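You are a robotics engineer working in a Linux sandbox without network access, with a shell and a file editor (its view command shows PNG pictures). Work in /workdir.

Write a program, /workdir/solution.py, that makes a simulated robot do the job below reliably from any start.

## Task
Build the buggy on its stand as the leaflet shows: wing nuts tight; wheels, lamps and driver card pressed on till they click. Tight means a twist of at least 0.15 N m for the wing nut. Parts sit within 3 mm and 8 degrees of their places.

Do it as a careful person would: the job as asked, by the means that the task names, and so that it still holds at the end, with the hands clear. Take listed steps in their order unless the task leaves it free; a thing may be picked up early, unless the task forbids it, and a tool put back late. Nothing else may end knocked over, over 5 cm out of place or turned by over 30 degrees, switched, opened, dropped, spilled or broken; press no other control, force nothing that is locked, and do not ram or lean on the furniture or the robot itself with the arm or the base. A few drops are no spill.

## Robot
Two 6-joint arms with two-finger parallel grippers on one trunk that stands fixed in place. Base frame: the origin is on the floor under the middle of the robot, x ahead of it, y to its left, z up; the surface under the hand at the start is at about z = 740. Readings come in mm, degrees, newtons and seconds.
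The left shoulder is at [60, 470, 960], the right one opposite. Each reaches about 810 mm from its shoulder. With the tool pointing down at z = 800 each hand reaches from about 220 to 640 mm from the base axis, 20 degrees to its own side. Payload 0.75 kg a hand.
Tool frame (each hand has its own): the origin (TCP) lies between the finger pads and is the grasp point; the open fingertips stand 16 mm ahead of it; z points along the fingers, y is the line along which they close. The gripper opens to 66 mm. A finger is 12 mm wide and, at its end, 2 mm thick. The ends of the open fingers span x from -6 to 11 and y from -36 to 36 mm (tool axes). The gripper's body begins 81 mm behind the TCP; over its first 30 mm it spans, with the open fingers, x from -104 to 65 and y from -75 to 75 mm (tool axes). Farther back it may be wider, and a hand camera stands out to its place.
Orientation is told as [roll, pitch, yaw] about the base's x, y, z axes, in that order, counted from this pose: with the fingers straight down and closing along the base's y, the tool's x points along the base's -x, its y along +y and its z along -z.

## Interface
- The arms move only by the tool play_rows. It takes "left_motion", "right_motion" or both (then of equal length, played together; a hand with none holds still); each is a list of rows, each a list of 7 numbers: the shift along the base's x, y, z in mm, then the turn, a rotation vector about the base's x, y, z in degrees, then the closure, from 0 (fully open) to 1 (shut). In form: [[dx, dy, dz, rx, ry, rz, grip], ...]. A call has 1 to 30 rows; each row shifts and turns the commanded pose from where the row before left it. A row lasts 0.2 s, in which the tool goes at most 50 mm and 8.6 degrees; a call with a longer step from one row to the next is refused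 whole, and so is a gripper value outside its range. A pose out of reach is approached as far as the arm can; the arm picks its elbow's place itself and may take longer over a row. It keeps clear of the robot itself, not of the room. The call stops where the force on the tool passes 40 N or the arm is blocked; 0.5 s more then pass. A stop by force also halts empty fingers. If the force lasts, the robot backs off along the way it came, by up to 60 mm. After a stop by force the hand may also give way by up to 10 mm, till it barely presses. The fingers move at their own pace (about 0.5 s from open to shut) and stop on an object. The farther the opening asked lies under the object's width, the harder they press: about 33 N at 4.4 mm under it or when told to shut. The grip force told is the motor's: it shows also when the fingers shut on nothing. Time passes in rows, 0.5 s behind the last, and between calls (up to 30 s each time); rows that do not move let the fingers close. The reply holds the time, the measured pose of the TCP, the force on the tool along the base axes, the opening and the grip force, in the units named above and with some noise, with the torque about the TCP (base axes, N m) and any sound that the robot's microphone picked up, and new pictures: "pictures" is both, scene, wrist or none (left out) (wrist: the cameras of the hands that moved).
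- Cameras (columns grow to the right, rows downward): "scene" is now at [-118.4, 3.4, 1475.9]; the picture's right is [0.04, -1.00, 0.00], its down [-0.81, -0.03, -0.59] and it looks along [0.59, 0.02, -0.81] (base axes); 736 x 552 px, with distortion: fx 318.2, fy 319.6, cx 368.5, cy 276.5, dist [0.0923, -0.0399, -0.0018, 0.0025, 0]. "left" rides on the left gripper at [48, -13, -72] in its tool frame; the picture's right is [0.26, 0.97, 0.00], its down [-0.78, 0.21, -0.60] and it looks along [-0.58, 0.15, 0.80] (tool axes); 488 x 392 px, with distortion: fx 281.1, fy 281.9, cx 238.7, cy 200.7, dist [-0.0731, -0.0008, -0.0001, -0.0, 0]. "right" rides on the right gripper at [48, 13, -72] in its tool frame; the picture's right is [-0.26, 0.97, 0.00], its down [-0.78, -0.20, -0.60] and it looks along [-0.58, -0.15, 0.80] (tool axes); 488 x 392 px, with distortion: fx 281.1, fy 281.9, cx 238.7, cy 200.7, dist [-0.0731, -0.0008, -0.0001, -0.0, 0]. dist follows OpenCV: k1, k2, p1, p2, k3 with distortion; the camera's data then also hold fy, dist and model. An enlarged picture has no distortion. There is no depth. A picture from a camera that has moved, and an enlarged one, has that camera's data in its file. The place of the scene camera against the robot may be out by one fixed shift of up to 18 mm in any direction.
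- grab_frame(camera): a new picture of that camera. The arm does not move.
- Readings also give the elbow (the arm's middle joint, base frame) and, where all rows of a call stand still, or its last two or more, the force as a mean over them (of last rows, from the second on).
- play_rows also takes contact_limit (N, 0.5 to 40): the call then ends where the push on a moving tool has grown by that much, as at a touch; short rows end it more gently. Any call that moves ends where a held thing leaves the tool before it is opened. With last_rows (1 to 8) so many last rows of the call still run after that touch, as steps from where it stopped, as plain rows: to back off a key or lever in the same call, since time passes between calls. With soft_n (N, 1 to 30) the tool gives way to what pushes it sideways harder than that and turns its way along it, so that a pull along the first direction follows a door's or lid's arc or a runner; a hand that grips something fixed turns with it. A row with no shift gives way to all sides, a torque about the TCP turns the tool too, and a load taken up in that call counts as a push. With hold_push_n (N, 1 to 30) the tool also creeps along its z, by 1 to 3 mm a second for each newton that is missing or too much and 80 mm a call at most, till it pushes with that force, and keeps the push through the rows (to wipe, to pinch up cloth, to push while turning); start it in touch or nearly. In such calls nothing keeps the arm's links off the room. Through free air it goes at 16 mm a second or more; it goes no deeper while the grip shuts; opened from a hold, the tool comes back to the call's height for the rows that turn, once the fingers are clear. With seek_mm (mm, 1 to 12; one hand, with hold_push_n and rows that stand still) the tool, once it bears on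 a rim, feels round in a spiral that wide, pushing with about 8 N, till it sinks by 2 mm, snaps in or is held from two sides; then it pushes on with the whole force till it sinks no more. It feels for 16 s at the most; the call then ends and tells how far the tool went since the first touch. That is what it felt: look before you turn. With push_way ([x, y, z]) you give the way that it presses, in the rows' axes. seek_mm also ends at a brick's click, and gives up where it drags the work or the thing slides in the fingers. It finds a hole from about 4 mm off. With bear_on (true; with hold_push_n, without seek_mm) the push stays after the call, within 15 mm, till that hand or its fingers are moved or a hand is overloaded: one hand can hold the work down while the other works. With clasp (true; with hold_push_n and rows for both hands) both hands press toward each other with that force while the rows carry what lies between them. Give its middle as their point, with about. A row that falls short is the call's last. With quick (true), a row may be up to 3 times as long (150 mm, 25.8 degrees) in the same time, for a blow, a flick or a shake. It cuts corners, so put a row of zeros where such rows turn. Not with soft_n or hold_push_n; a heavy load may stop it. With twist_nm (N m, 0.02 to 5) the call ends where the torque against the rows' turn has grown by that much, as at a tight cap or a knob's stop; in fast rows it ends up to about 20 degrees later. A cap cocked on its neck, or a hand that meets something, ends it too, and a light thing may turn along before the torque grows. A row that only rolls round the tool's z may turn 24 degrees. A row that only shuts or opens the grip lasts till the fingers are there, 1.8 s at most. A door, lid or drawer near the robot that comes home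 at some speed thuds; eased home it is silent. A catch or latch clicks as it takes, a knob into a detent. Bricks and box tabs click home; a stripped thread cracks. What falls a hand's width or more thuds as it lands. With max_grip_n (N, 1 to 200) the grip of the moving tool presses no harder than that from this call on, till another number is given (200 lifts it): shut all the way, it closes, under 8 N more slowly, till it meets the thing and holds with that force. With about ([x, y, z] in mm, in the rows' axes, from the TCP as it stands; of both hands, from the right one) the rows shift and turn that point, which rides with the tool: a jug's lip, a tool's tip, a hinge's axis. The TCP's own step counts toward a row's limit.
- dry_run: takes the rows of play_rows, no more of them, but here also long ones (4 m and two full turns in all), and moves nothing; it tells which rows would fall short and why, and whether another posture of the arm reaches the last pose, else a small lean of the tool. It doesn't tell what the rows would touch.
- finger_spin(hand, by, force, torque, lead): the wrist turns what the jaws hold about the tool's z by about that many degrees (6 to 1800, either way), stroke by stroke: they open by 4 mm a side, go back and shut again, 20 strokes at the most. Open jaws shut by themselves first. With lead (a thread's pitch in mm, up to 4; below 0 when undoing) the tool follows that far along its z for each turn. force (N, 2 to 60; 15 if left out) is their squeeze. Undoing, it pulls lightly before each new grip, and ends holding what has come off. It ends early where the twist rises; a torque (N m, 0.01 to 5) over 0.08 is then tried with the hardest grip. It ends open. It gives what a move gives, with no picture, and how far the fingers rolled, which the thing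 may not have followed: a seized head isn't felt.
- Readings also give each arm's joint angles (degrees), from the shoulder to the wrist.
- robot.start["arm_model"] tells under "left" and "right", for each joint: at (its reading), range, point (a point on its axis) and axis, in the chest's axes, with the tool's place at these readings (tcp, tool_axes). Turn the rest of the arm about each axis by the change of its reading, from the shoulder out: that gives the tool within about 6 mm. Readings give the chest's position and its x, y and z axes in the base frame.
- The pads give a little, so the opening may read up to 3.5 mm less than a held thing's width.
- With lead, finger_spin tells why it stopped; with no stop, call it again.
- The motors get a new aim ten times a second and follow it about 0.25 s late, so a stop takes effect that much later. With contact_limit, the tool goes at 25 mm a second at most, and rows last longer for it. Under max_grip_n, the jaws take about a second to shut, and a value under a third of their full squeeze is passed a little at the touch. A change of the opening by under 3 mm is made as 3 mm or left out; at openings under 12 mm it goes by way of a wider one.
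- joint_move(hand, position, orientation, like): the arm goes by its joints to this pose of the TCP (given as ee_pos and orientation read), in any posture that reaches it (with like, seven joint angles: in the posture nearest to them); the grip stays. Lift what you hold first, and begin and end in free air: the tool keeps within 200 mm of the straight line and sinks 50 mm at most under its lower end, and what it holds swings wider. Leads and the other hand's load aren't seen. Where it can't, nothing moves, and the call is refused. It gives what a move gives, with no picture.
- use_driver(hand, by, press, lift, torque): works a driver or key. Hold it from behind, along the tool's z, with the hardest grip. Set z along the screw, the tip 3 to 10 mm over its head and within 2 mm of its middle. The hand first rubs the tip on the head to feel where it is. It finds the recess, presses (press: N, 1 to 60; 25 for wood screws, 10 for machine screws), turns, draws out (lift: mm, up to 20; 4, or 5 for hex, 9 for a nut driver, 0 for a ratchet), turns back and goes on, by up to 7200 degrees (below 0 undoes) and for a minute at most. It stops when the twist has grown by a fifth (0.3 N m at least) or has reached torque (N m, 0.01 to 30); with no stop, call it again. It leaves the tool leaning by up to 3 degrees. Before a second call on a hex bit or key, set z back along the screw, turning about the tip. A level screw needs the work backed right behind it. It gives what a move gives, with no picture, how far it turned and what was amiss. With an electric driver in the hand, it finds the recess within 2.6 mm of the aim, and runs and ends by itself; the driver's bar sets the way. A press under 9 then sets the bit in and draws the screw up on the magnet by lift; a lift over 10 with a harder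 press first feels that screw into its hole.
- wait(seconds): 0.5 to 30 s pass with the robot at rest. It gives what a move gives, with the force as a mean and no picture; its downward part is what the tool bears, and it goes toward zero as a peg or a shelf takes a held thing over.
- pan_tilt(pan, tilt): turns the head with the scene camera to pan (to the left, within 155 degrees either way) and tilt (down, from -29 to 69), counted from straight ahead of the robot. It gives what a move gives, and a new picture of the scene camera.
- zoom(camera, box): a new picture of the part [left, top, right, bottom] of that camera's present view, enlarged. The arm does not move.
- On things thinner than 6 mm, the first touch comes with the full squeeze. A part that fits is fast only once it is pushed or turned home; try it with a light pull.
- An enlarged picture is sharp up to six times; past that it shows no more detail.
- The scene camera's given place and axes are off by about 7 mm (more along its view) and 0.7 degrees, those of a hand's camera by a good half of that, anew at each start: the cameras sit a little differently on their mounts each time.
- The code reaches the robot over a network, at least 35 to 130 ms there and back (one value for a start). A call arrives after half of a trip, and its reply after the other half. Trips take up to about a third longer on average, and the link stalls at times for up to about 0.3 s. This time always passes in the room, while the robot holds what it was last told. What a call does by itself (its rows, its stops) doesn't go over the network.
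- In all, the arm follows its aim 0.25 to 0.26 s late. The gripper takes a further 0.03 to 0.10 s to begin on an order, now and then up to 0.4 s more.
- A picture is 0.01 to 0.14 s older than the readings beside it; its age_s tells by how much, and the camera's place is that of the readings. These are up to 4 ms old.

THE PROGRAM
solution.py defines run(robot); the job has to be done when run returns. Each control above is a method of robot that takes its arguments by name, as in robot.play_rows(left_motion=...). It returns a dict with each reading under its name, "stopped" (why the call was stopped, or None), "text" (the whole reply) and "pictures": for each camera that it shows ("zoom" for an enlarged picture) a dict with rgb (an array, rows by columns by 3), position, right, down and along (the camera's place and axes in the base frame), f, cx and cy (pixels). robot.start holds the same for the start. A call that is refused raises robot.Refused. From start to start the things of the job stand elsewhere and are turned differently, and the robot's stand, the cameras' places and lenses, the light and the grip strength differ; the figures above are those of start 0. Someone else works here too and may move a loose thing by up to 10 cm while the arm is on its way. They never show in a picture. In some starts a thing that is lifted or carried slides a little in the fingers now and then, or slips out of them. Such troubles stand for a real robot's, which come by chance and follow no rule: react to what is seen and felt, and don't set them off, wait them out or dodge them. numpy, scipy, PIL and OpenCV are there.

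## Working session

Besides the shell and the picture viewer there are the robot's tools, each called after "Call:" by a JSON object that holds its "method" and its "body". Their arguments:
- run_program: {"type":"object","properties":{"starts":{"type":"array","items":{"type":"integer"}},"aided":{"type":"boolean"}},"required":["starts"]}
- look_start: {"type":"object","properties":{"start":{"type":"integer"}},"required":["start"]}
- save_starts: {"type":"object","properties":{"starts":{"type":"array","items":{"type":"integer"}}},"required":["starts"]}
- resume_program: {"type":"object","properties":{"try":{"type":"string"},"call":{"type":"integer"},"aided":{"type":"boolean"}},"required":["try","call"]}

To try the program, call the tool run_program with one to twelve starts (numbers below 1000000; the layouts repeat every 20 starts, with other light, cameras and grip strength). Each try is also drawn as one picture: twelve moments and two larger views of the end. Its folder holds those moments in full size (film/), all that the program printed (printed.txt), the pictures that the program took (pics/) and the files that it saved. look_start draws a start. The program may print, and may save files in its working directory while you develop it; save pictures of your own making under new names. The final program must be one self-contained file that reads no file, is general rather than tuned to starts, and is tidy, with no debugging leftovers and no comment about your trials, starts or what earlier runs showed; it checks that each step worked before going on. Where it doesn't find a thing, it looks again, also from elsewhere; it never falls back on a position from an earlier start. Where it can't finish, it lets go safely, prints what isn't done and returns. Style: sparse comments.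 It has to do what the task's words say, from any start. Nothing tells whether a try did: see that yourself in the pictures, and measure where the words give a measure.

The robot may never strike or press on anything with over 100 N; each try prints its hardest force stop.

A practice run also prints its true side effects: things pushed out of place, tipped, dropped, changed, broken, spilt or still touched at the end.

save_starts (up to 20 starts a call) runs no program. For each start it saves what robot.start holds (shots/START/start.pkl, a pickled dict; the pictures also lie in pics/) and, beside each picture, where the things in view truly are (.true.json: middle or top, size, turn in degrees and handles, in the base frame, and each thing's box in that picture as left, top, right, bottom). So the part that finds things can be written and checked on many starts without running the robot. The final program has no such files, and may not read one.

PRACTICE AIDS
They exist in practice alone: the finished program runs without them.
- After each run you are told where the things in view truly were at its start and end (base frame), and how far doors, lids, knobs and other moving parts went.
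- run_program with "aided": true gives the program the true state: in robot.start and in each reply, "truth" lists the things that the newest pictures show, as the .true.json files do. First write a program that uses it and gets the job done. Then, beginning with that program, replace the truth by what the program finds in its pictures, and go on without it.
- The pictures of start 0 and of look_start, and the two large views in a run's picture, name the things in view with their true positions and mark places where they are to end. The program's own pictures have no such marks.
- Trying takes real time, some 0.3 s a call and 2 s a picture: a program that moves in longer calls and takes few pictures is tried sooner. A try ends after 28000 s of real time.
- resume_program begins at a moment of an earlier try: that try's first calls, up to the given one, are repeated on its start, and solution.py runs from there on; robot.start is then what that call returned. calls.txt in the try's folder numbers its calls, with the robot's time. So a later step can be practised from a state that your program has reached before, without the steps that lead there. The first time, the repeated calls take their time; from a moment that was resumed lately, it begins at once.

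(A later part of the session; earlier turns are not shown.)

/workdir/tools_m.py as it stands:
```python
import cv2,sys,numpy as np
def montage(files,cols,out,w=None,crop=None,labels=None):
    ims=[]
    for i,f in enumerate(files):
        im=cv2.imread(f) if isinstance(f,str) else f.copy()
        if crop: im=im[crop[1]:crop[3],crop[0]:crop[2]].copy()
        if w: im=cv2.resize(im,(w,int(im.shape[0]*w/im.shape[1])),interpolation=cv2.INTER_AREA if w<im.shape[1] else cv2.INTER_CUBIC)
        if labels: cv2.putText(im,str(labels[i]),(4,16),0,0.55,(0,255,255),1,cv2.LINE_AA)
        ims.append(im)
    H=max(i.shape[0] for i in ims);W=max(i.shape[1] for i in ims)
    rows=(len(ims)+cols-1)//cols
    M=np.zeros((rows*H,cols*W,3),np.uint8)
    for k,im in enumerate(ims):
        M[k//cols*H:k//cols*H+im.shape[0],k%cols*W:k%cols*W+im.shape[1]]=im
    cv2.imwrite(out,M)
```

```bash
cd /workdir && cat dev.py && cat src/82_screw.py
```

```text
import os,pickle,time,json,atexit
import numpy as np,cv2
CFG=json.load(open('/workdir/cfg.json'))
UPTO=CFG.get('upto',99)
G=None; N=0; T=0; T0=time.time(); MOVES=[]; SN=0; LIVE=False
def fmt(a):
    if isinstance(a,(float,np.floating)): return '%.2f'%a
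    if isinstance(a,np.ndarray): return '['+' '.join('%.1f'%x for x in a.ravel())+']'
    return str(a)
def note(*a):
    line='%d %.0fs '%(N,T)+' '.join(map(fmt,a))
    if LIVE: open('log.txt','a').write(line+'\n')
    else: print(line)
def count(r):
    global N,T
    N+=1
    if r and 'time' in r:
        T=r['time']
        if r.get('stopped'): note('STOP',r['stopped'][:200])
        s=[v for k,v in r.items() if 'sound' in k or 'hear' in k or 'micro' in k]
        if s: note('SOUND',s)
        for k in r:
            if k not in KEYS: KEYS.add(k); note('key',k,str(r[k])[:80]) if len(KEYS)>26 else 0
KEYS=set()
def move(arm,before,piece,free,opt):
    pickle.dump(dict(n=N,side=arm.side,before=before,aims=np.array(piece),after=arm.q,free=free,opt=opt,lead=arm.play.lead(arm.q),band=arm.play.band.copy(),held=bool(arm.part),F=arm.force,M=arm.moment),open('moves.pkl','ab'))
def snap(v,movers,others,tag):
    if not LIVE or not CFG.get('snap',1): return
    os.makedirs('dbg',exist_ok=True)
    pickle.dump(dict(T=v.T,movers=[(name(s),T) for s,T in movers],others=[(name(s),T) for s,T in others],f=v.f,c=v.c,png=cv2.imencode('.jpg',v.rgb[...,::-1],[1,97])[1]),open('dbg/%04d_%s.pkl'%(N,tag),'wb'))
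def name(s):
    for k,o in G.items():
        if o is s: return k
        if getattr(o,'shape',None) is s and hasattr(o,'pinches'): return k+'.shape'
    for k in (1,-1):
        if G['FINGERS'][k] is s: return 'FINGERS[%d]'%k
class P(pickle.Pickler):
    def persistent_id(s,o):
        if o is s.robot: return 'robot'
        if isinstance(o,type) or type(o).__name__ in('Kind','Shape'):
            for k,v in G.items():
                if v is o and (not isinstance(o,type) or o.__module__==G['Cell'].__module__): return k
class U(pickle.Unpickler):
    def persistent_load(s,k): return s.robot if k=='robot' else G[k]
def checkpoint(cell,tag,**kw):
    cell.kw=kw
    r,cell.reply=cell.reply,None
    with open('ck_%d.pkl'%N,'wb') as f:
        p=P(f); p.robot=cell.robot; p.dump((cell,N))
    cell.reply=r
    note('CHECKPOINT',tag,'real %.0f'%(time.time()-T0))
def load(path,robot,g):
    global G; G=g
    u=U(open(path,'rb')); u.robot=robot
    cell,n=u.load()
    fresh=g['make_seats']()
    for s,f in zip(cell.seats,fresh):
        for k,v in f.__dict__.items():
            if k not in('part','fast') or not hasattr(s,k): setattr(s,k,v)
    for k,v in dict(rng=np.random.default_rng(0),table=np.eye(4),clicks=0,failures=[],ghosts=[],landmark=(cell.bearings.board(),cell.bearings.board())).items():
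        if not hasattr(cell,k): setattr(cell,k,v)
    for p in cell.parts:
        if not hasattr(p,'sure'): p.sure=.7
    for a in cell.arms:
        if not hasattr(a,'braced'): a.braced=None
        if not hasattr(a,'taken'): a.taken=a.grasp
    return cell,n
def resume(robot,g):
    global G,N,LIVE,T,T0; G=g; LIVE=True; N=0; T0=time.time()
    if robot.start['time']<0.01: return None
    cell,N=load('/workdir/runs/'+CFG['resume'],robot,g); cell.reply=robot.start
    if 'left_ee_pos' in robot.start:
        for a in cell.arms: a.hear(robot.start)
    return cell

def seats(cell):
    if 'seats' in CFG: return [cell.seats[int(i)] for i in str(CFG['seats']).split(',')]
    return [s for s in cell.seats[:UPTO] if not getattr(s,'done',False)]

def run(robot,g):
    import traceback
    if 'plain' in CFG:
        resume(robot,g); return False
    cell=resume(robot,g); bad=[]
    def guard(f):
        def step():
            try: f()
            except g['Trouble']: raise
            except Exception as e:
                if not isinstance(e,(ValueError,TypeError,IndexError,AttributeError,NameError,KeyError,ZeroDivisionError,np.linalg.LinAlgError,cv2.error)): raise
                note('BUG',traceback.format_exc()[-900:]); print('BUG',repr(e)[:100]); raise g['Trouble']('bug')
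        return step
    if cell is None:
        cell=g['Cell'](robot)
        g['persist'](cell,guard(lambda:g['begin'](cell)),3)
    if not any(s.part for s in cell.seats):
        g['persist'](cell,guard(lambda:g['draw_near'](cell)),3); checkpoint(cell,'DONE near')
    for seat in seats(cell):
        t=T
        if time.time()-T0>CFG.get('cap',3000): note('CAP'); break
        if not g['persist'](cell,guard(lambda:g['fill'](cell,seat)),CFG.get('tries',4)):
            bad.append(seat.name); note('GIVEN UP',seat.name)
            try: g['clear_hands'](cell)
            except g['Trouble']: pass
        seat.done=True
        checkpoint(cell,'DONE %s took %.0f'%(seat.name,T-t))
        if len(bad)>=CFG.get('bad',1): break
    g['persist'](cell,guard(lambda:g['withdraw'](cell)),2)
    print('given up:',bad,'sim %.0f real %.0f'%(T,time.time()-T0)); return True
# ---------------------------------------------------------------- wing nuts

class Spanner:
    """Turns a wing nut with the fingers as an open fork, which leans no more than the arm's reach demands."""
    GAP, OPEN, END, SLACK, SWING, TWIST, PITCH = 16.0, 21.0, 160.0, 44.0, 25.0, 0.32, 0.75

    def __init__(self, cell, seat):
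        self.cell, self.seat, self.nut, self.idle = cell, seat, seat.part, [0.13, 0.13]
        for self.lean in range(55):
            for self.arm in cell.arms:
                towards = self.foot - apply(inv(self.arm.board), vec(60, 470 * self.arm.side, 960))
                self.R = about_z(math.atan2(towards[1], towards[0]) / RAD) @ about_y(-self.lean) @ DOWN
                if inverse(self.arm.side, self.arm.board @ self.at(90, 0, self.SWING))[1] < 594:
                    return
        raise Trouble(f'the {seat.name} is out of reach')

    @property
    def foot(self):
        return (self.cell.chassis @ self.seat.T)[:3, 3]

    @property
    def height(self):
        return self.nut.T[2, 3] - self.foot[2]

    @property
    def rolled(self):
        x = self.R.T @ self.arm.tool[:3, 0]
        return math.atan2(x[1], x[0]) / RAD

    @property
    def twist(self):
        """The wrist's torque, with its friction."""
        return float(-self.arm.moment @ self.arm.read[:3, 2])

    @property
    def over_bar(self):
        """How high the lowest corner of the fingertips is over the clamp bar."""
        corners = [TIP + vec(x, y, 0) for x in (-5, 5) for y in (-9.5, 9.5)]
        return apply(self.arm.tool, corners)[:, 2].min() - self.foot[2]

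    def at(self, roll, lift=0.0, swing=0.0):
        """The tool's pose with the middle of the fingertips on the stud."""
        R = about_z(-swing) @ self.R @ about_z(roll)
        up = max(5.5 + 0.7 * np.clip(self.height, 0, 6), 3 + 10.3 * math.sin(self.lean * RAD))
        return pose(self.foot + Z * (up + lift) - R @ TIP, R)

    def wings(self, swing=0.0):
        """The least roll at which the fork lies along the wings."""
        u = (about_z(-swing) @ self.R).T @ self.nut.T[:3, 0]
        return (math.atan2(u[1], u[0]) / RAD + self.END) % 180 - self.END

    def measure(self):
        cell, arm, nut = self.cell, self.arm, self.nut
        view, fits = arm.look(), []
        stud = (follow_chassis(cell, arm, view) @ self.seat.T)[:2, 3]
        for turn in (0, 30, -30, 60, -60, 90):
            T = pose((*stud, nut.T[2, 3]), about_z(turn + math.atan2(nut.T[1, 0], nut.T[0, 0]) / RAD))
            fit = track([view], [(NUT.shape, T)], cell.things(nut) + arm.body(), T[:3, 3], spread((0.7, 0.7, 1.5), (1.5, 1.5, 12)), 300)
            fits.append((fit.quality, turn, fit.M @ T))
            if fit.quality > 0.62:
                break
        quality, turn, T = max(fits)
        dev.note('nut', (inv(cell.chassis) @ T)[:3, 3], 'turned', between(nut.T, T)[5], 'tilt', angle(T[:3, 2], Z), quality, len(fits), 'height', self.height)  #dev
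        dev.snap(view, [(NUT.shape, T)], cell.things(nut) + arm.body(), 'nut')  #dev
        if quality < 0.45:
            raise Trouble(f'the {self.seat.name} is not seen on its stud')
        # The turns that it has made tell its height better than one picture does.
        nut.T = pose((*T[:2, 3], nut.T[2, 3] + np.clip(0.3 * (T[2, 3] - nut.T[2, 3]), -0.4, 0.25)), T[:3, :3])

    def engage(self, roll, lift, swing):
        """Lowers the fork over the nut."""
        arm = self.arm
        if abs(roll - self.rolled) > 25:
            arm.roll(roll - self.rolled)
        for _ in range(3):
            arm.glide(self.at(roll, 15, swing), self.at(roll, lift + 1.5, swing), pace=6)
            dev.note('came', between(self.at(roll, lift, swing), arm.tool)[:3])  #dev
            if arm.settle(self.at(roll, lift, swing), Z, 1.6) < 2.8:
                arm.closure = 1 - self.GAP / WIDE
                return
        raise Trouble(f'the fingers do not get round the {self.seat.name}')

    def release(self, roll, swing, turned, loaded):
        """Lifts the fork off the nut, makes it ready for the next stroke and looks at the nut."""
        arm = self.arm
        arm.closure = 1 - self.OPEN / WIDE
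        if loaded:
            arm.grip(self.OPEN)
        arm.follow([arm.joints(self.at(roll - 7 * k, h, swing)) for k, h in enumerate((0, 1, 5, 11, 16), 1)], free=False)
        turned = max(0, turned - self.SLACK)
        self.nut.T = self.nut.T @ pose(-Z * self.PITCH * turned / 360, about_z(-turned))
        arm.sync()
        arm.rise(self.foot[2] + max(self.height, 0) + 19)
        arm.roll(self.wings() - self.rolled)
        self.measure()

    def stroke(self):
        """Runs the nut down as far as the wrist goes. Returns whether it has begun to bear."""
        arm, start = self.arm, self.wings()
        self.engage(start, 1, 0)
        dev.note('engaged', between(self.at(start, 1), arm.tool))  #dev
        stopped = arm.spin(min(self.END - start, 222), self.foot, twist_nm=0.11)
        dev.note('rolled', start, self.rolled, 'off', between(self.at(self.rolled, 1), arm.tool)[:3], 'w', arm.opening, 'twist', self.twist, 'over', self.over_bar)  #dev
        if not stopped and self.height > 2:
            self.idle.append(self.twist)
        self.release(self.rolled, 0, self.rolled - start, stopped or arm.opening > self.GAP + 0.6)
        return bool(stopped) and self.height < 3

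    def clinch(self):
        """Swings the hand about the stud, bearing down so that the chassis keeps on its stand. Returns the twist."""
        arm, start = self.arm, self.wings(-self.SWING)
        roll = start + self.SLACK - 17
        self.engage(roll, 6, -self.SWING)
        arm.creep(-Z * 4.5)
        for swing in np.linspace(-self.SWING, self.SWING, 7)[1:]:
            stopped = arm.glide(self.at(roll, (-swing - self.SWING) / 12, swing), free=False)
            twist = self.twist - max(0.12, np.median(self.idle))
            dev.note('swing', swing, 'twist', twist, 'idle', np.median(self.idle), 'off', between(self.at(roll, 0, swing), arm.tool), 'F', arm.force, 'w', arm.opening, 'over', self.over_bar)  #dev
            if twist > self.TWIST or stopped:
                break
        # Fingers that rub on the bar feel more twist than the nut gets.
        twist = twist if self.over_bar > 0 else min(twist, self.TWIST)
        self.release(roll, swing, roll - start + swing + self.SWING, True)
        return twist

    def tighten(self):
        arm, bearing = self.arm, False
        arm.closure = 1 - self.OPEN / WIDE
        arm.travel(self.at(self.wings(), 20))
        dev.note('spanner', arm.name, 'lean', self.lean)  #dev
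        self.measure()
        for _ in range(30):
            twist = self.clinch() if bearing else 0
            if twist > self.TWIST and self.height < 3:
                dev.note('TIGHT', twist, self.height)  #dev
                return
            bearing = twist > 0.12 or self.stroke()
        raise Trouble(f'the {self.seat.name} does not come tight')
```

```bash
cd /workdir && grep -n "mast" runs/037_start28/log.txt | tail -30; tail -60 runs/037_start28/log.txt | cut -c1-220
```

```text
3:8 9s survey [('motor', 0.82), ('_', 0.82), ('motor', 0.8), ('motor', 0.79), ('motor', 0.78), ('_', 0.78), ('_', 0.57), ('wheel', 0.77), ('wheel', 0.76), ('wheel', 0.72), ('wheel', 0.71), ('_', 0.57), ('clamp bar', 0.77), ('clamp bar', 0.76), ('_', 0.61), ('_', 0.45), ('driver card', 0.84), ('_', 0.53), ('lamp', 0.89), ('lamp', 0.66), ('flag mast', 0.72), ('_', 0.58), ('battery', 0.78), ('_', 0.6), ('_', 0.46), ('bumper', 0.69), ('wing nut', 0.84), ('wing nut', 0.82), ('_', 0.69), ('_', 0.61), ('_', 0.52)] LACKING []
37:50 86s survey [('motor', 0.83), ('motor', 0.8), ('motor', 0.8), ('motor', 0.77), ('_', 0.62), ('wheel', 0.79), ('wheel', 0.76), ('wheel', 0.69), ('wheel', 0.68), ('_', 0.64), ('clamp bar', 0.76), ('clamp bar', 0.74), ('_', 0.61), ('_', 0.44), ('driver card', 0.84), ('_', 0.44), ('lamp', 0.83), ('lamp', 0.64), ('flag mast', 0.8), ('_', 0.57), ('battery', 0.72), ('_', 0.54), ('_', 0.54), ('_', 0.46), ('bumper', 0.78), ('_', 0.63), ('_', 0.45), ('_', 0.44), ('wing nut', 0.86), ('wing nut', 0.81), ('_', 0.57), ('_', 0.56), ('_', 0.55)] LACKING []
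170:147 216s leg flag mast right 1.11 True lean 38.31 open 24 [-0.3 0.1 0.9]
172:149 221s part flag mast [-0.5 1.9 0.2 0.7 0.5 1.3] 0.81 106.88 0
174:151 223s part flag mast [-0.0 -0.3 0.1 -0.2 0.0 -0.3] 0.74 152.89 0
212:170 245s ENTERED flag mast 0
214:172 248s CHECKPOINT in flag mast real 515
217:173 248s PLACED flag mast [-0.1 0.0 1.2 0.3 0.2 -1.8] out 1.21 0.70 127.88
218:173 248s CHECKPOINT DONE flag mast took 31 real 516
147 216s chassis [0.6 0.1 -0.1 0.0 -0.0 -0.0] 0.67 520.93
147 216s PLACED battery [-0.0 -0.2 1.0 0.5 -0.0 -0.1] out 1.04 0.85 163.32
147 216s CHECKPOINT DONE battery took 20 real 444
147 216s leg flag mast right 1.11 True lean 38.31 open 24 [-0.3 0.1 0.9]
149 221s look right [-0.3 -0.5 0.2 -0.1 -0.1 0.0] [0.7 0.6 0.6 0.2 0.2 0.2] 0.83 217.94 0
149 221s part flag mast [-0.5 1.9 0.2 0.7 0.5 1.3] 0.81 106.88 0
151 223s look right [0.2 -0.1 0.1 -0.0 -0.1 -0.0] [0.5 0.5 0.4 0.1 0.1 0.1] 0.85 235.27 0
151 223s part flag mast [-0.0 -0.3 0.1 -0.2 0.0 -0.3] 0.74 152.89 0
153 225s pinch off [-0.3 0.2 -0.4 -0.2 -0.0 -0.1]
154 226s width 6.50 8
156 227s look right [0.1 -0.0 0.3 -0.0 -0.0 0.0] [0.6 0.5 0.4 0.1 0.1 0.1] 0.86 80.23 0
156 227s load [-0.2 -0.1 -1.2 0.3 -0.3 0.1] 0.66 103.38 1.25
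156 227s load [-0.2 -0.1 -1.3 0.4 -0.3 0.1] 0.66 103.57 1.32
159 238s look right [0.9 -0.3 0.4 -0.1 0.0 -0.1] [0.6 0.7 0.6 0.2 0.2 0.2] 0.73 160.55 0
159 238s load [-0.2 -0.0 0.1 0.5 0.1 -0.1] 0.71 142.89 0.27
159 238s chassis [0.7 0.1 0.1 0.0 -0.0 0.0] 0.81 67.31
159 238s    seen aside [0.9 1.6 0.0] h [24.7] turn [0.3 0.1 0.4] F [-6.6 -5.9 2.2]
160 239s    glide aside [0.7 -3.3 0.0] h [3.9] turn [0.0 -0.1 0.1] F [-6.4 -6.4 2.4]
161 239s look right [0.3 -0.1 0.0 -0.0 -0.0 0.0] [0.5 0.5 0.4 0.1 0.1 0.1] 0.76 168.21 0
161 239s load [-0.2 0.0 -0.0 0.4 0.1 -0.1] 0.65 131.51 0.23
161 239s load [-0.2 0.0 0.0 0.4 0.1 -0.1] 0.65 130.92 0.26
161 239s chassis [0.6 0.2 0.0 0.0 -0.0 0.0] 0.83 96.78
161 239s    seen aside [1.2 -3.7 0.0] h [4.0] turn [0.0 -0.2 0.1] F [-6.4 -6.4 2.4]
162 240s    creep aside [-0.0 -1.1 0.0] h [1.5] turn [0.0 -0.3 0.3] F [-11.0 -8.6 2.7]
163 241s    stroke aside [-0.0 0.7 0.0] h [-2.1] turn [0.0 -0.3 0.2] F [-6.3 -6.8 3.6]
164 241s look right [0.1 0.0 0.2 0.0 0.1 0.0] [0.4 0.4 0.3 0.1 0.1 0.1] 0.79 160.37 0
164 241s load [-0.2 0.0 0.0 0.4 0.1 -0.1] 0.66 136.42 0.24
164 241s load [-0.3 0.0 0.1 0.4 -0.0 -0.1] 0.66 133.55 0.33
164 241s chassis [0.6 0.3 0.0 -0.0 -0.0 0.0] 0.83 90.90
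164 241s    seen aside [-0.2 0.7 0.0] h [-1.9] turn [0.0 -0.3 0.1] F [-6.3 -6.8 3.6]
166 243s look right [0.1 -0.0 -0.1 -0.0 0.0 0.0] [0.4 0.3 0.3 0.1 0.1 0.1] 0.80 160.14 0
166 243s load [-0.2 0.0 0.0 0.4 0.1 -0.0] 0.63 131.04 0.24
166 243s load [-0.2 -0.0 0.0 0.5 0.0 -0.0] 0.63 131.18 0.26
166 243s chassis [0.6 0.3 0.1 0.0 -0.0 0.0] 0.84 102.63
166 243s    seen aside [0.3 0.5 0.0] h [-13.5] turn [0.1 -0.1 0.1] F [1.0 1.6 6.7]
168 244s look right [-0.0 -0.1 0.0 0.0 0.0 0.0] [0.3 0.3 0.3 0.1 0.1 0.1] 0.81 160.56 0
168 244s load [-0.3 0.0 -0.0 0.4 -0.6 0.2] 0.62 133.96 0.36
168 244s load [-0.3 0.0 -0.0 0.4 -0.6 0.3] 0.61 134.80 0.37
168 244s chassis [0.6 0.4 0.0 -0.0 -0.0 0.1] 0.83 93.93
168 244s    seen aside [0.5 0.4 0.0] h [-13.5] turn [-0.2 0.2 -0.4] F [3.2 0.8 7.3]
170 245s look right [0.1 0.1 0.1 0.0 0.0 -0.0] [0.4 0.3 0.3 0.1 0.1 0.1] 0.79 160.45 0
170 245s load [-0.6 0.2 -0.2 -0.1 -3.5 1.1] 0.67 146.43 1.30
170 245s load [-0.6 0.1 -0.1 -0.1 -3.5 1.3] 0.66 148.12 1.28
170 245s chassis [0.6 0.3 0.1 0.0 -0.0 0.1] 0.80 81.96
170 245s    seen aside [0.4 -0.2 0.0] h [-13.6] turn [-2.1 0.7 -1.4] F [4.8 3.4 8.8]
170 245s ENTERED flag mast 0
170 245s CHECKPOINT entered real 509
172 248s CHECKPOINT in flag mast real 515
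173 248s look right [0.2 -0.1 -0.2 -0.0 -0.0 -0.0] [0.4 0.4 0.4 0.1 0.1 0.1] 0.77 243.15 0
173 248s chassis [0.6 0.4 -0.1 0.0 -0.0 0.1] 0.77 274.45
173 248s PLACED flag mast [-0.1 0.0 1.2 0.3 0.2 -1.8] out 1.21 0.70 127.88
173 248s CHECKPOINT DONE flag mast took 31 real 516
173 248s thumb right 3.41 [-97.2 0.0 8.0] lean 25.00
175 255s look right [-1.0 0.5 0.4 0.1 0.0 -0.1] [0.6 0.7 0.6 0.2 0.2 0.2] 0.66 140.97 0
177 257s look right [0.2 -0.0 0.2 0.0 0.0 0.0] [0.3 0.3 0.3 0.1 0.1 0.1] 0.66 127.55 0
180 259s thumb off [-2.0 1.4 -1.7 0.0 0.2 0.0]
182 267s slid [103.4 14.5 -2.5 -0.5 0.7 2.6] w 0.00 F [-17.3 -12.2 4.8]
183 268s slid [132.8 -5.9 -3.3 -0.3 0.5 2.0] w 0.00 F [-12.1 -5.6 4.4]
185 271s BOARD SLID [132.7 0.1 -1.0 0.0 0.0 0.0]
190 276s BOARD SLID [-0.0 -4.0 1.0 -0.0 -0.1 -0.5]
```

```bash
cd /workdir && ls runs/037_start28 runs/037_start28/dbg runs/037_start28/film | head -90; cat runs/037_start28/calls.txt | tail -26 | cut -c1-200; cat t62.py; cat show.py
```

```text
runs/037_start28:
calls.txt
ck_120.pkl
ck_125.pkl
ck_126.pkl
ck_144.pkl
ck_146.pkl
ck_147.pkl
ck_15.pkl
ck_170.pkl
ck_172.pkl
ck_173.pkl
ck_57.pkl
ck_76.pkl
ck_78.pkl
ck_79.pkl
dbg
film
film.png
log.txt
moves.pkl
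pics
printed.txt
solution.py

runs/037_start28/dbg:
0008_survey.pkl
0017_part.pkl
0019_part.pkl
0024_held.pkl
0030_part.pkl
0050_survey.pkl
0060_part.pkl
0062_part.pkl
0067_held.pkl
0069_ins.pkl
0071_ins.pkl
0074_ins.pkl
0076_ins.pkl
0079_placed.pkl
0082_part.pkl
0084_part.pkl
0090_held.pkl
0096_part.pkl
0099_part.pkl
0101_part.pkl
0111_held.pkl
0113_ins.pkl
0115_ins.pkl
0118_ins.pkl
0120_ins.pkl
0126_placed.pkl
0128_part.pkl
0130_part.pkl
0135_held.pkl
0137_ins.pkl
0139_ins.pkl
0142_ins.pkl
0144_ins.pkl
0147_placed.pkl
0149_part.pkl
0151_part.pkl
0156_held.pkl
0159_ins.pkl
0161_ins.pkl
0164_ins.pkl
0166_ins.pkl
0168_ins.pkl
0170_ins.pkl
0173_placed.pkl

runs/037_start28/film:
00_0s.png
01_26s.png
02_41s.png
03_70s.png
04_86s.png
05_121s.png
06_136s.png
07_161s.png
08_190s.png
09_223s.png
10_255s.png
11_280s.png
167 243.7 s play_rows
168 243.8 s zoom
169 244.8 s play_rows
170 244.9 s zoom
171 246.0 s play_rows
172 247.5 s play_rows
173 247.6 s zoom
174 254.9 s play_rows
175 255.0 s zoom
176 256.6 s play_rows
177 256.6 s zoom
178 257.7 s play_rows
179 258.4 s play_rows
180 259.2 s play_rows
181 265.8 s play_rows
182 266.8 s play_rows
183 268.5 s play_rows
184 269.3 s play_rows
185 270.9 s play_rows
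186 275.5 s play_rows
187 276.5 s pan_tilt
188 276.6 s zoom
189 276.7 s zoom
190 276.7 s zoom
191 278.6 s play_rows
192 280.2 s play_rows
from lib import *
ims=[]
for f in sys.argv[1:]:
    v,m,o=loadsnap(glob.glob('/workdir/runs/'+f+'*')[0])
    c=v.project(apply(m[0][1],m[0][0].centre))[0]; H=int(os.environ.get('H',75)); S=480/2/H
    x,y=int(c[0]-H),int(c[1]-H)
    raw=cv2.resize(v.rgb[y:y+2*H,x:x+2*H,::-1],None,fx=S,fy=S,interpolation=cv2.INTER_CUBIC)
    raw=np.uint8(255*(raw/255.)**.6)
    ov=raw.copy(); e=Edges(v,m,o,4,2500)
    for p in e.uv: cv2.circle(ov,(int(((p[0]-x+.5)*S-.5)*16),int(((p[1]-y+.5)*S-.5)*16)),12,(0,255,0),-1,cv2.LINE_AA,4)
    ims+=[raw,ov]
montage(ims,4,'/workdir/tmp/a.png')
# show.py RUNDIR first last [tagfilter] [cols] [width] [raw]
from lib import *
d=glob.glob('/workdir/runs/'+sys.argv[1]+'*')[0]; a,b=int(sys.argv[2]),int(sys.argv[3]); tag=sys.argv[4] if len(sys.argv)>4 else ''
fs=[f for f in sorted(glob.glob(d+'/dbg/*.pkl')) if a<=int(os.path.basename(f)[:4])<=b and any(t in os.path.basename(f) for t in tag.split(','))]
w=int(sys.argv[6]) if len(sys.argv)>6 else 488; ims=[]
for f in fs:
    v,m,o=loadsnap(f); ims.append(overlay(v,m if 'raw' not in sys.argv else m[:1],o,scale=w/v.w,count=700) if 'raw' not in sys.argv else cv2.resize(v.rgb[...,::-1],None,fx=w/v.w,fy=w/v.w,interpolation=cv2.INTER_CUBIC))
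montage(ims,int(sys.argv[5]) if len(sys.argv)>5 else 4,'/workdir/tmp/a.png',labels=[os.path.basename(f)[:-4] for f in fs]); print(len(ims))
```

```bash
cd /workdir && ./r show.py 037_start28 164 173 ins,placed 3 600 && cat lib.py
```

```text
5
import glob,os,sys
sys.path.insert(0,'/workdir')
import dev
for _f in sorted(glob.glob('/workdir/src/*.py')):
    exec(compile(open(_f).read(),_f,'exec'))
import pickle
from tools_m import montage
np.set_printoptions(precision=2,suppress=True,linewidth=170)
def overlay(v,movers,others=(),scale=1,count=1500):
    im=cv2.resize(v.rgb[...,::-1],None,fx=scale,fy=scale,interpolation=cv2.INTER_CUBIC)
    e=Edges(v,list(movers),list(others),4,count)
    if e.n:
        met=(e.score*np.exp(-.5*(e.offset/1.5)**2)).max(1)
        for p,m in zip(e.uv,met):
            cv2.circle(im,tuple(int(round(((x+.5)*scale-.5)*16)) for x in p),12,(0,255,0) if m>.4 else (0,0,255),-1,cv2.LINE_AA,4)
    return im
def render(v,things):
    uv=np.stack(np.meshgrid(np.arange(v.w),np.arange(v.h)),-1).reshape(-1,2).astype(float)
    return cast(things,v.T[:3,3],v.rays(uv))[1].reshape(v.h,v.w,3).astype(np.uint8)[...,::-1].copy()
def ortho(v,x0,x1,y0,y1,z,s):
    xs=np.arange(x1,x0,-1/s);ys=np.arange(y1,y0,-1/s)
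    P=np.stack(np.broadcast_arrays(xs[:,None],ys[None,:],z),-1).astype(float)
    uv=v.project(P)[0].astype(np.float32)
    return cv2.remap(v.rgb[...,::-1],uv[...,0],uv[...,1],cv2.INTER_CUBIC)
def lastrun(s=None):
    return sorted(glob.glob('/workdir/runs/*_start%s'%('*' if s is None else s)))[-1]
def loadpic(f):
    import json
    d=json.load(open(f[:-4]+'.json')); d['rgb']=cv2.imread(f)[...,::-1].copy(); return d

def loadsnap(f):
    d=pickle.load(open(f,'rb'))
    v=View(dict(rgb=cv2.imdecode(d['png'],1)[...,::-1],f=d['f'],cx=d['c'][0],cy=d['c'][1]),d['T'])
    return v,[(eval(n),T) for n,T in d['movers']],[(eval(n),T) for n,T in d['others']]
def moves(run):
    out=[]
    with open(glob.glob('/workdir/runs/'+run+'*')[0]+'/moves.pkl','rb') as f:
        while True:
            try: m=pickle.load(f)
            except EOFError: return out
            m['qa']=inverse(m['side'],m['aims'])[0]; J=forward(m['side'],m['after'])[1]
            m['tau']=-(J[:3].T@m['F']/RAD/1000+J[3:].T@m['M']); m['gap']=m['qa'][-1]-m['after']; out.append(m)
def scatter(series,w=460,h=300,title=''):
    im=np.full((h,w,3),255,np.uint8); from plot import COL
    xs=np.concatenate([s[0] for s in series]);ys=np.concatenate([s[1] for s in series])
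    x0,x1,y0,y1=*np.percentile(xs,(.3,99.7)),*np.percentile(ys,(.3,99.7))
    def ticks(a,b):
        st=10**np.floor(np.log10((b-a)/2+1e-9)); st*=5 if (b-a)/st>14 else 2 if (b-a)/st>7 else 1
        return np.arange(np.ceil(a/st)*st,b,st)
    fx=lambda x:35+(x-x0)/(x1-x0+1e-9)*(w-45); fy=lambda y:h-18-(y-y0)/(y1-y0+1e-9)*(h-28)
    for y in ticks(y0,y1): cv2.line(im,(30,int(fy(y))),(w,int(fy(y))),(225,225,225)); cv2.putText(im,'%g'%round(y,3),(0,int(fy(y))+3),0,.33,(0,0,0))
    for x in ticks(x0,x1): cv2.line(im,(int(fx(x)),0),(int(fx(x)),h-14),(225,225,225)); cv2.putText(im,'%g'%round(x,3),(int(fx(x))-8,h-3),0,.33,(0,0,0))
    for k,(x,y) in enumerate(series):
        for a,b in zip(x,y): cv2.circle(im,(int(fx(a)*16),int(fy(b)*16)),24,COL[k%6],-1,cv2.LINE_AA,4)
    cv2.putText(im,title,(40,14),0,.5,(0,0,0)); return im
def ck(path):
    return dev.load('/workdir/runs/'+path,None,globals())[0]
```

View /workdir/tmp/a.png

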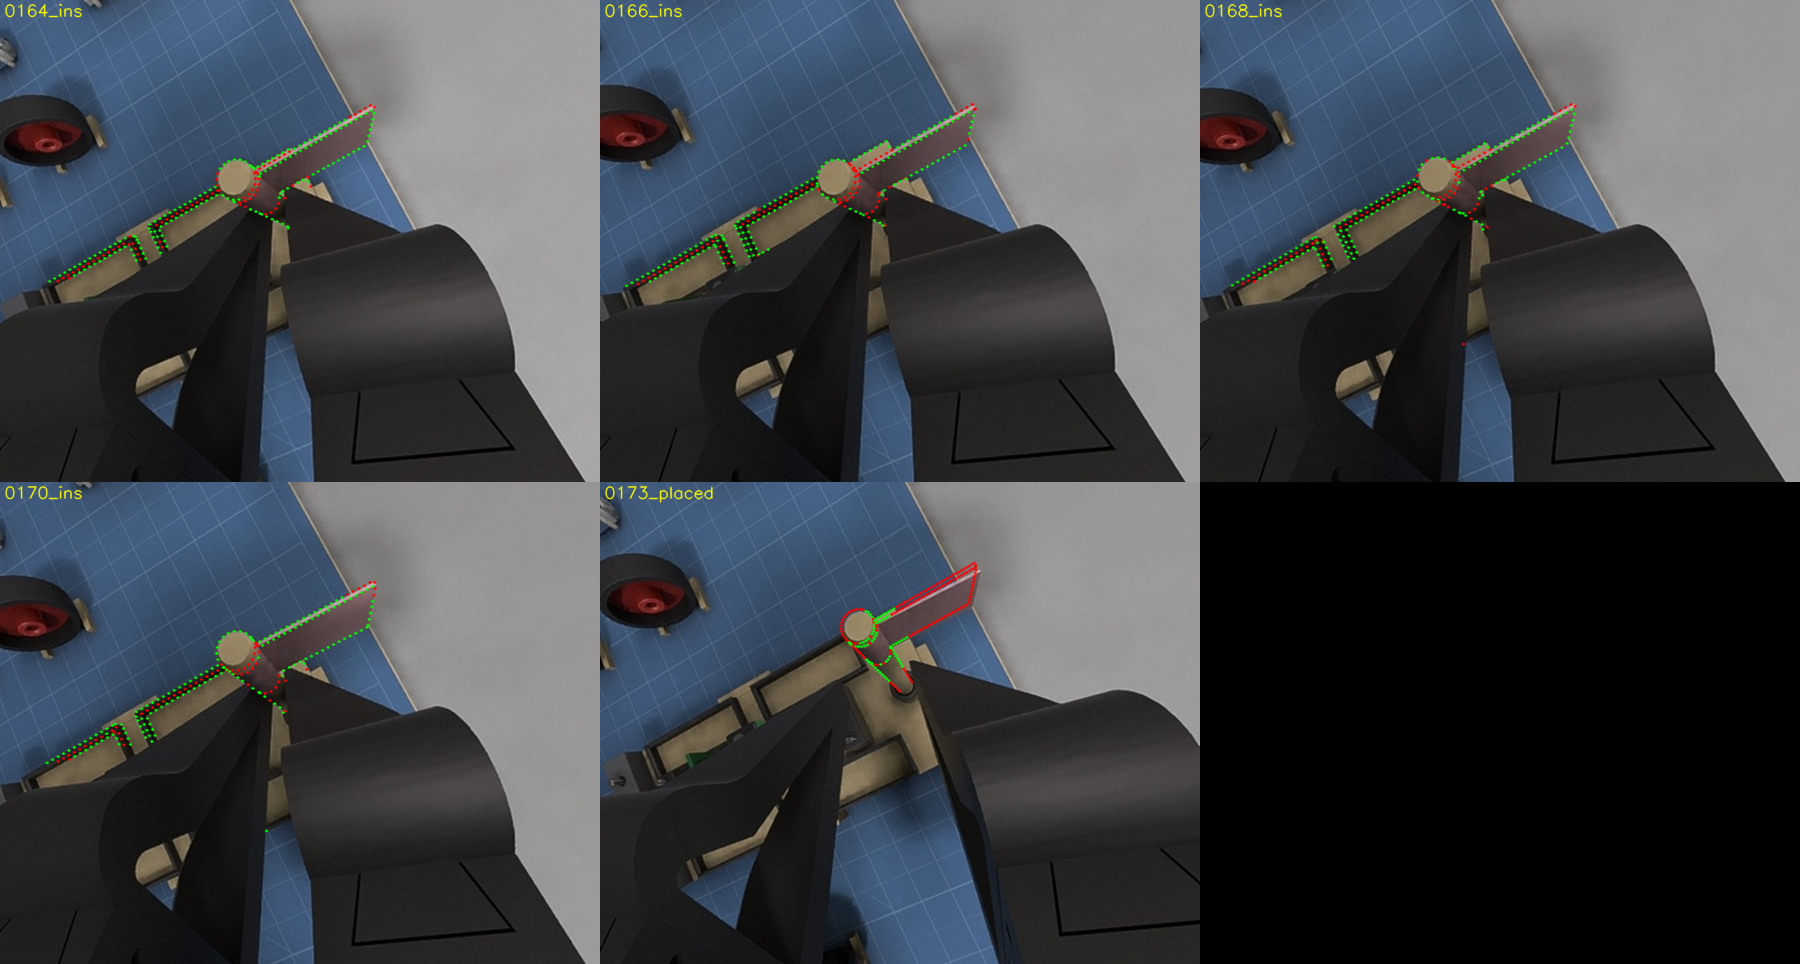

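```bash
cd /workdir && awk '$1>=133 && $1<=190' runs/037_start58/log.txt | grep -vE " (look|key|chassis|survey) " | cut -c1-200; ./r show.py 037_start58 133 190 part,held 5 380
```

```text
133 257s PLACED bumper [-0.4 0.4 0.4 -0.3 0.0 -0.4] out 0.50 0.71 188.89
133 257s CHECKPOINT DONE bumper took 26 real 453
136 279s part driver card [8.6 -0.9 -0.7 1.8 3.0 0.1] 0.70 134.67 0
136 279s part driver card [8.6 -0.9 -0.9 2.1 3.8 0.1] 0.71 135.44 0.03
136 279s leg driver card right 31.88 False lean 45.82 open 35 [0.0 0.0 1.0]
138 296s STOP stopped in row 3 (right hand): the force on the tool passed its limit at 40 N (the readings are from after the stop); the commanded pose is now the measured one
140 297s TROUBLE the right arm was stopped: stopped in row 3 (right hand): the force on the tool passed its limit at 40 N (the readings are from after the stop); the commanded pose is now the measured
145 303s leg driver card right 31.88 False lean 45.82 open 35 [0.1 -0.4 0.9]
147 324s part driver card [-0.4 0.2 0.1 -0.1 -0.6 -0.4] 0.92 168.59 0
149 326s part driver card [0.1 0.1 0.1 -0.0 0.1 0.3] 0.88 158.30 0
151 328s pinch off [0.5 -0.6 0.6 -0.2 -0.2 0.4]
152 328s width 28.80 30
153 331s STOP stopped in row 5 (right hand): the held thing left the tool; the commanded pose is now the measured one
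155 332s TROUBLE the driver card slipped out of the fingers
161 339s leg driver card right 15.43 False lean 35.34 open 46 [0.0 0.0 1.0]
163 355s part driver card [4.2 -1.0 1.1 -2.7 -3.0 1.5] 0.73 197.36 0
163 355s part driver card [3.9 -0.4 3.3 -8.7 -3.5 1.3] 0.74 226.48 0.03
165 357s part driver card [0.1 0.1 -0.9 3.3 -5.4 0.9] 0.72 244.17 0
167 359s pinch off [0.3 -0.3 0.4 -0.1 -0.4 0.0]
168 360s width 24.50 30
170 362s TROUBLE the driver card was not caught
176 368s leg driver card right 23.78 False lean 38.61 open 46 [0.0 0.0 1.0]
178 390s part driver card [-0.6 0.7 0.7 -1.9 -0.5 -0.9] 0.79 164.03 0
178 390s part driver card [-0.6 0.8 1.0 -2.5 -0.9 -0.9] 0.79 171.36 0.03
180 392s part driver card [0.0 0.1 0.2 -0.5 -0.2 0.1] 0.82 206.94 0
182 394s pinch off [0.1 -0.8 0.0 0.2 -0.1 -0.0]
183 395s width 28.50 30
185 397s load [0.8 -0.3 1.2 3.0 2.5 0.4] 0.80 219.72 1.91
186 400s STOP stopped in row 6 (right hand): the held thing left the tool; the commanded pose is now the measured one
186 400s SOUND ['thud']
188 402s TROUBLE the driver card slipped out of the fingers
188 402s GIVEN UP driver card
188 402s CHECKPOINT DONE driver card took 144 real 722
188 402s leg battery right 3.57 True lean 45.10 open 33.40 [0.0 0.0 1.0]
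190 404s part battery [3.0 2.6 0.0 -0.0 0.2 -3.7] 0.80 166.02 0
9
```

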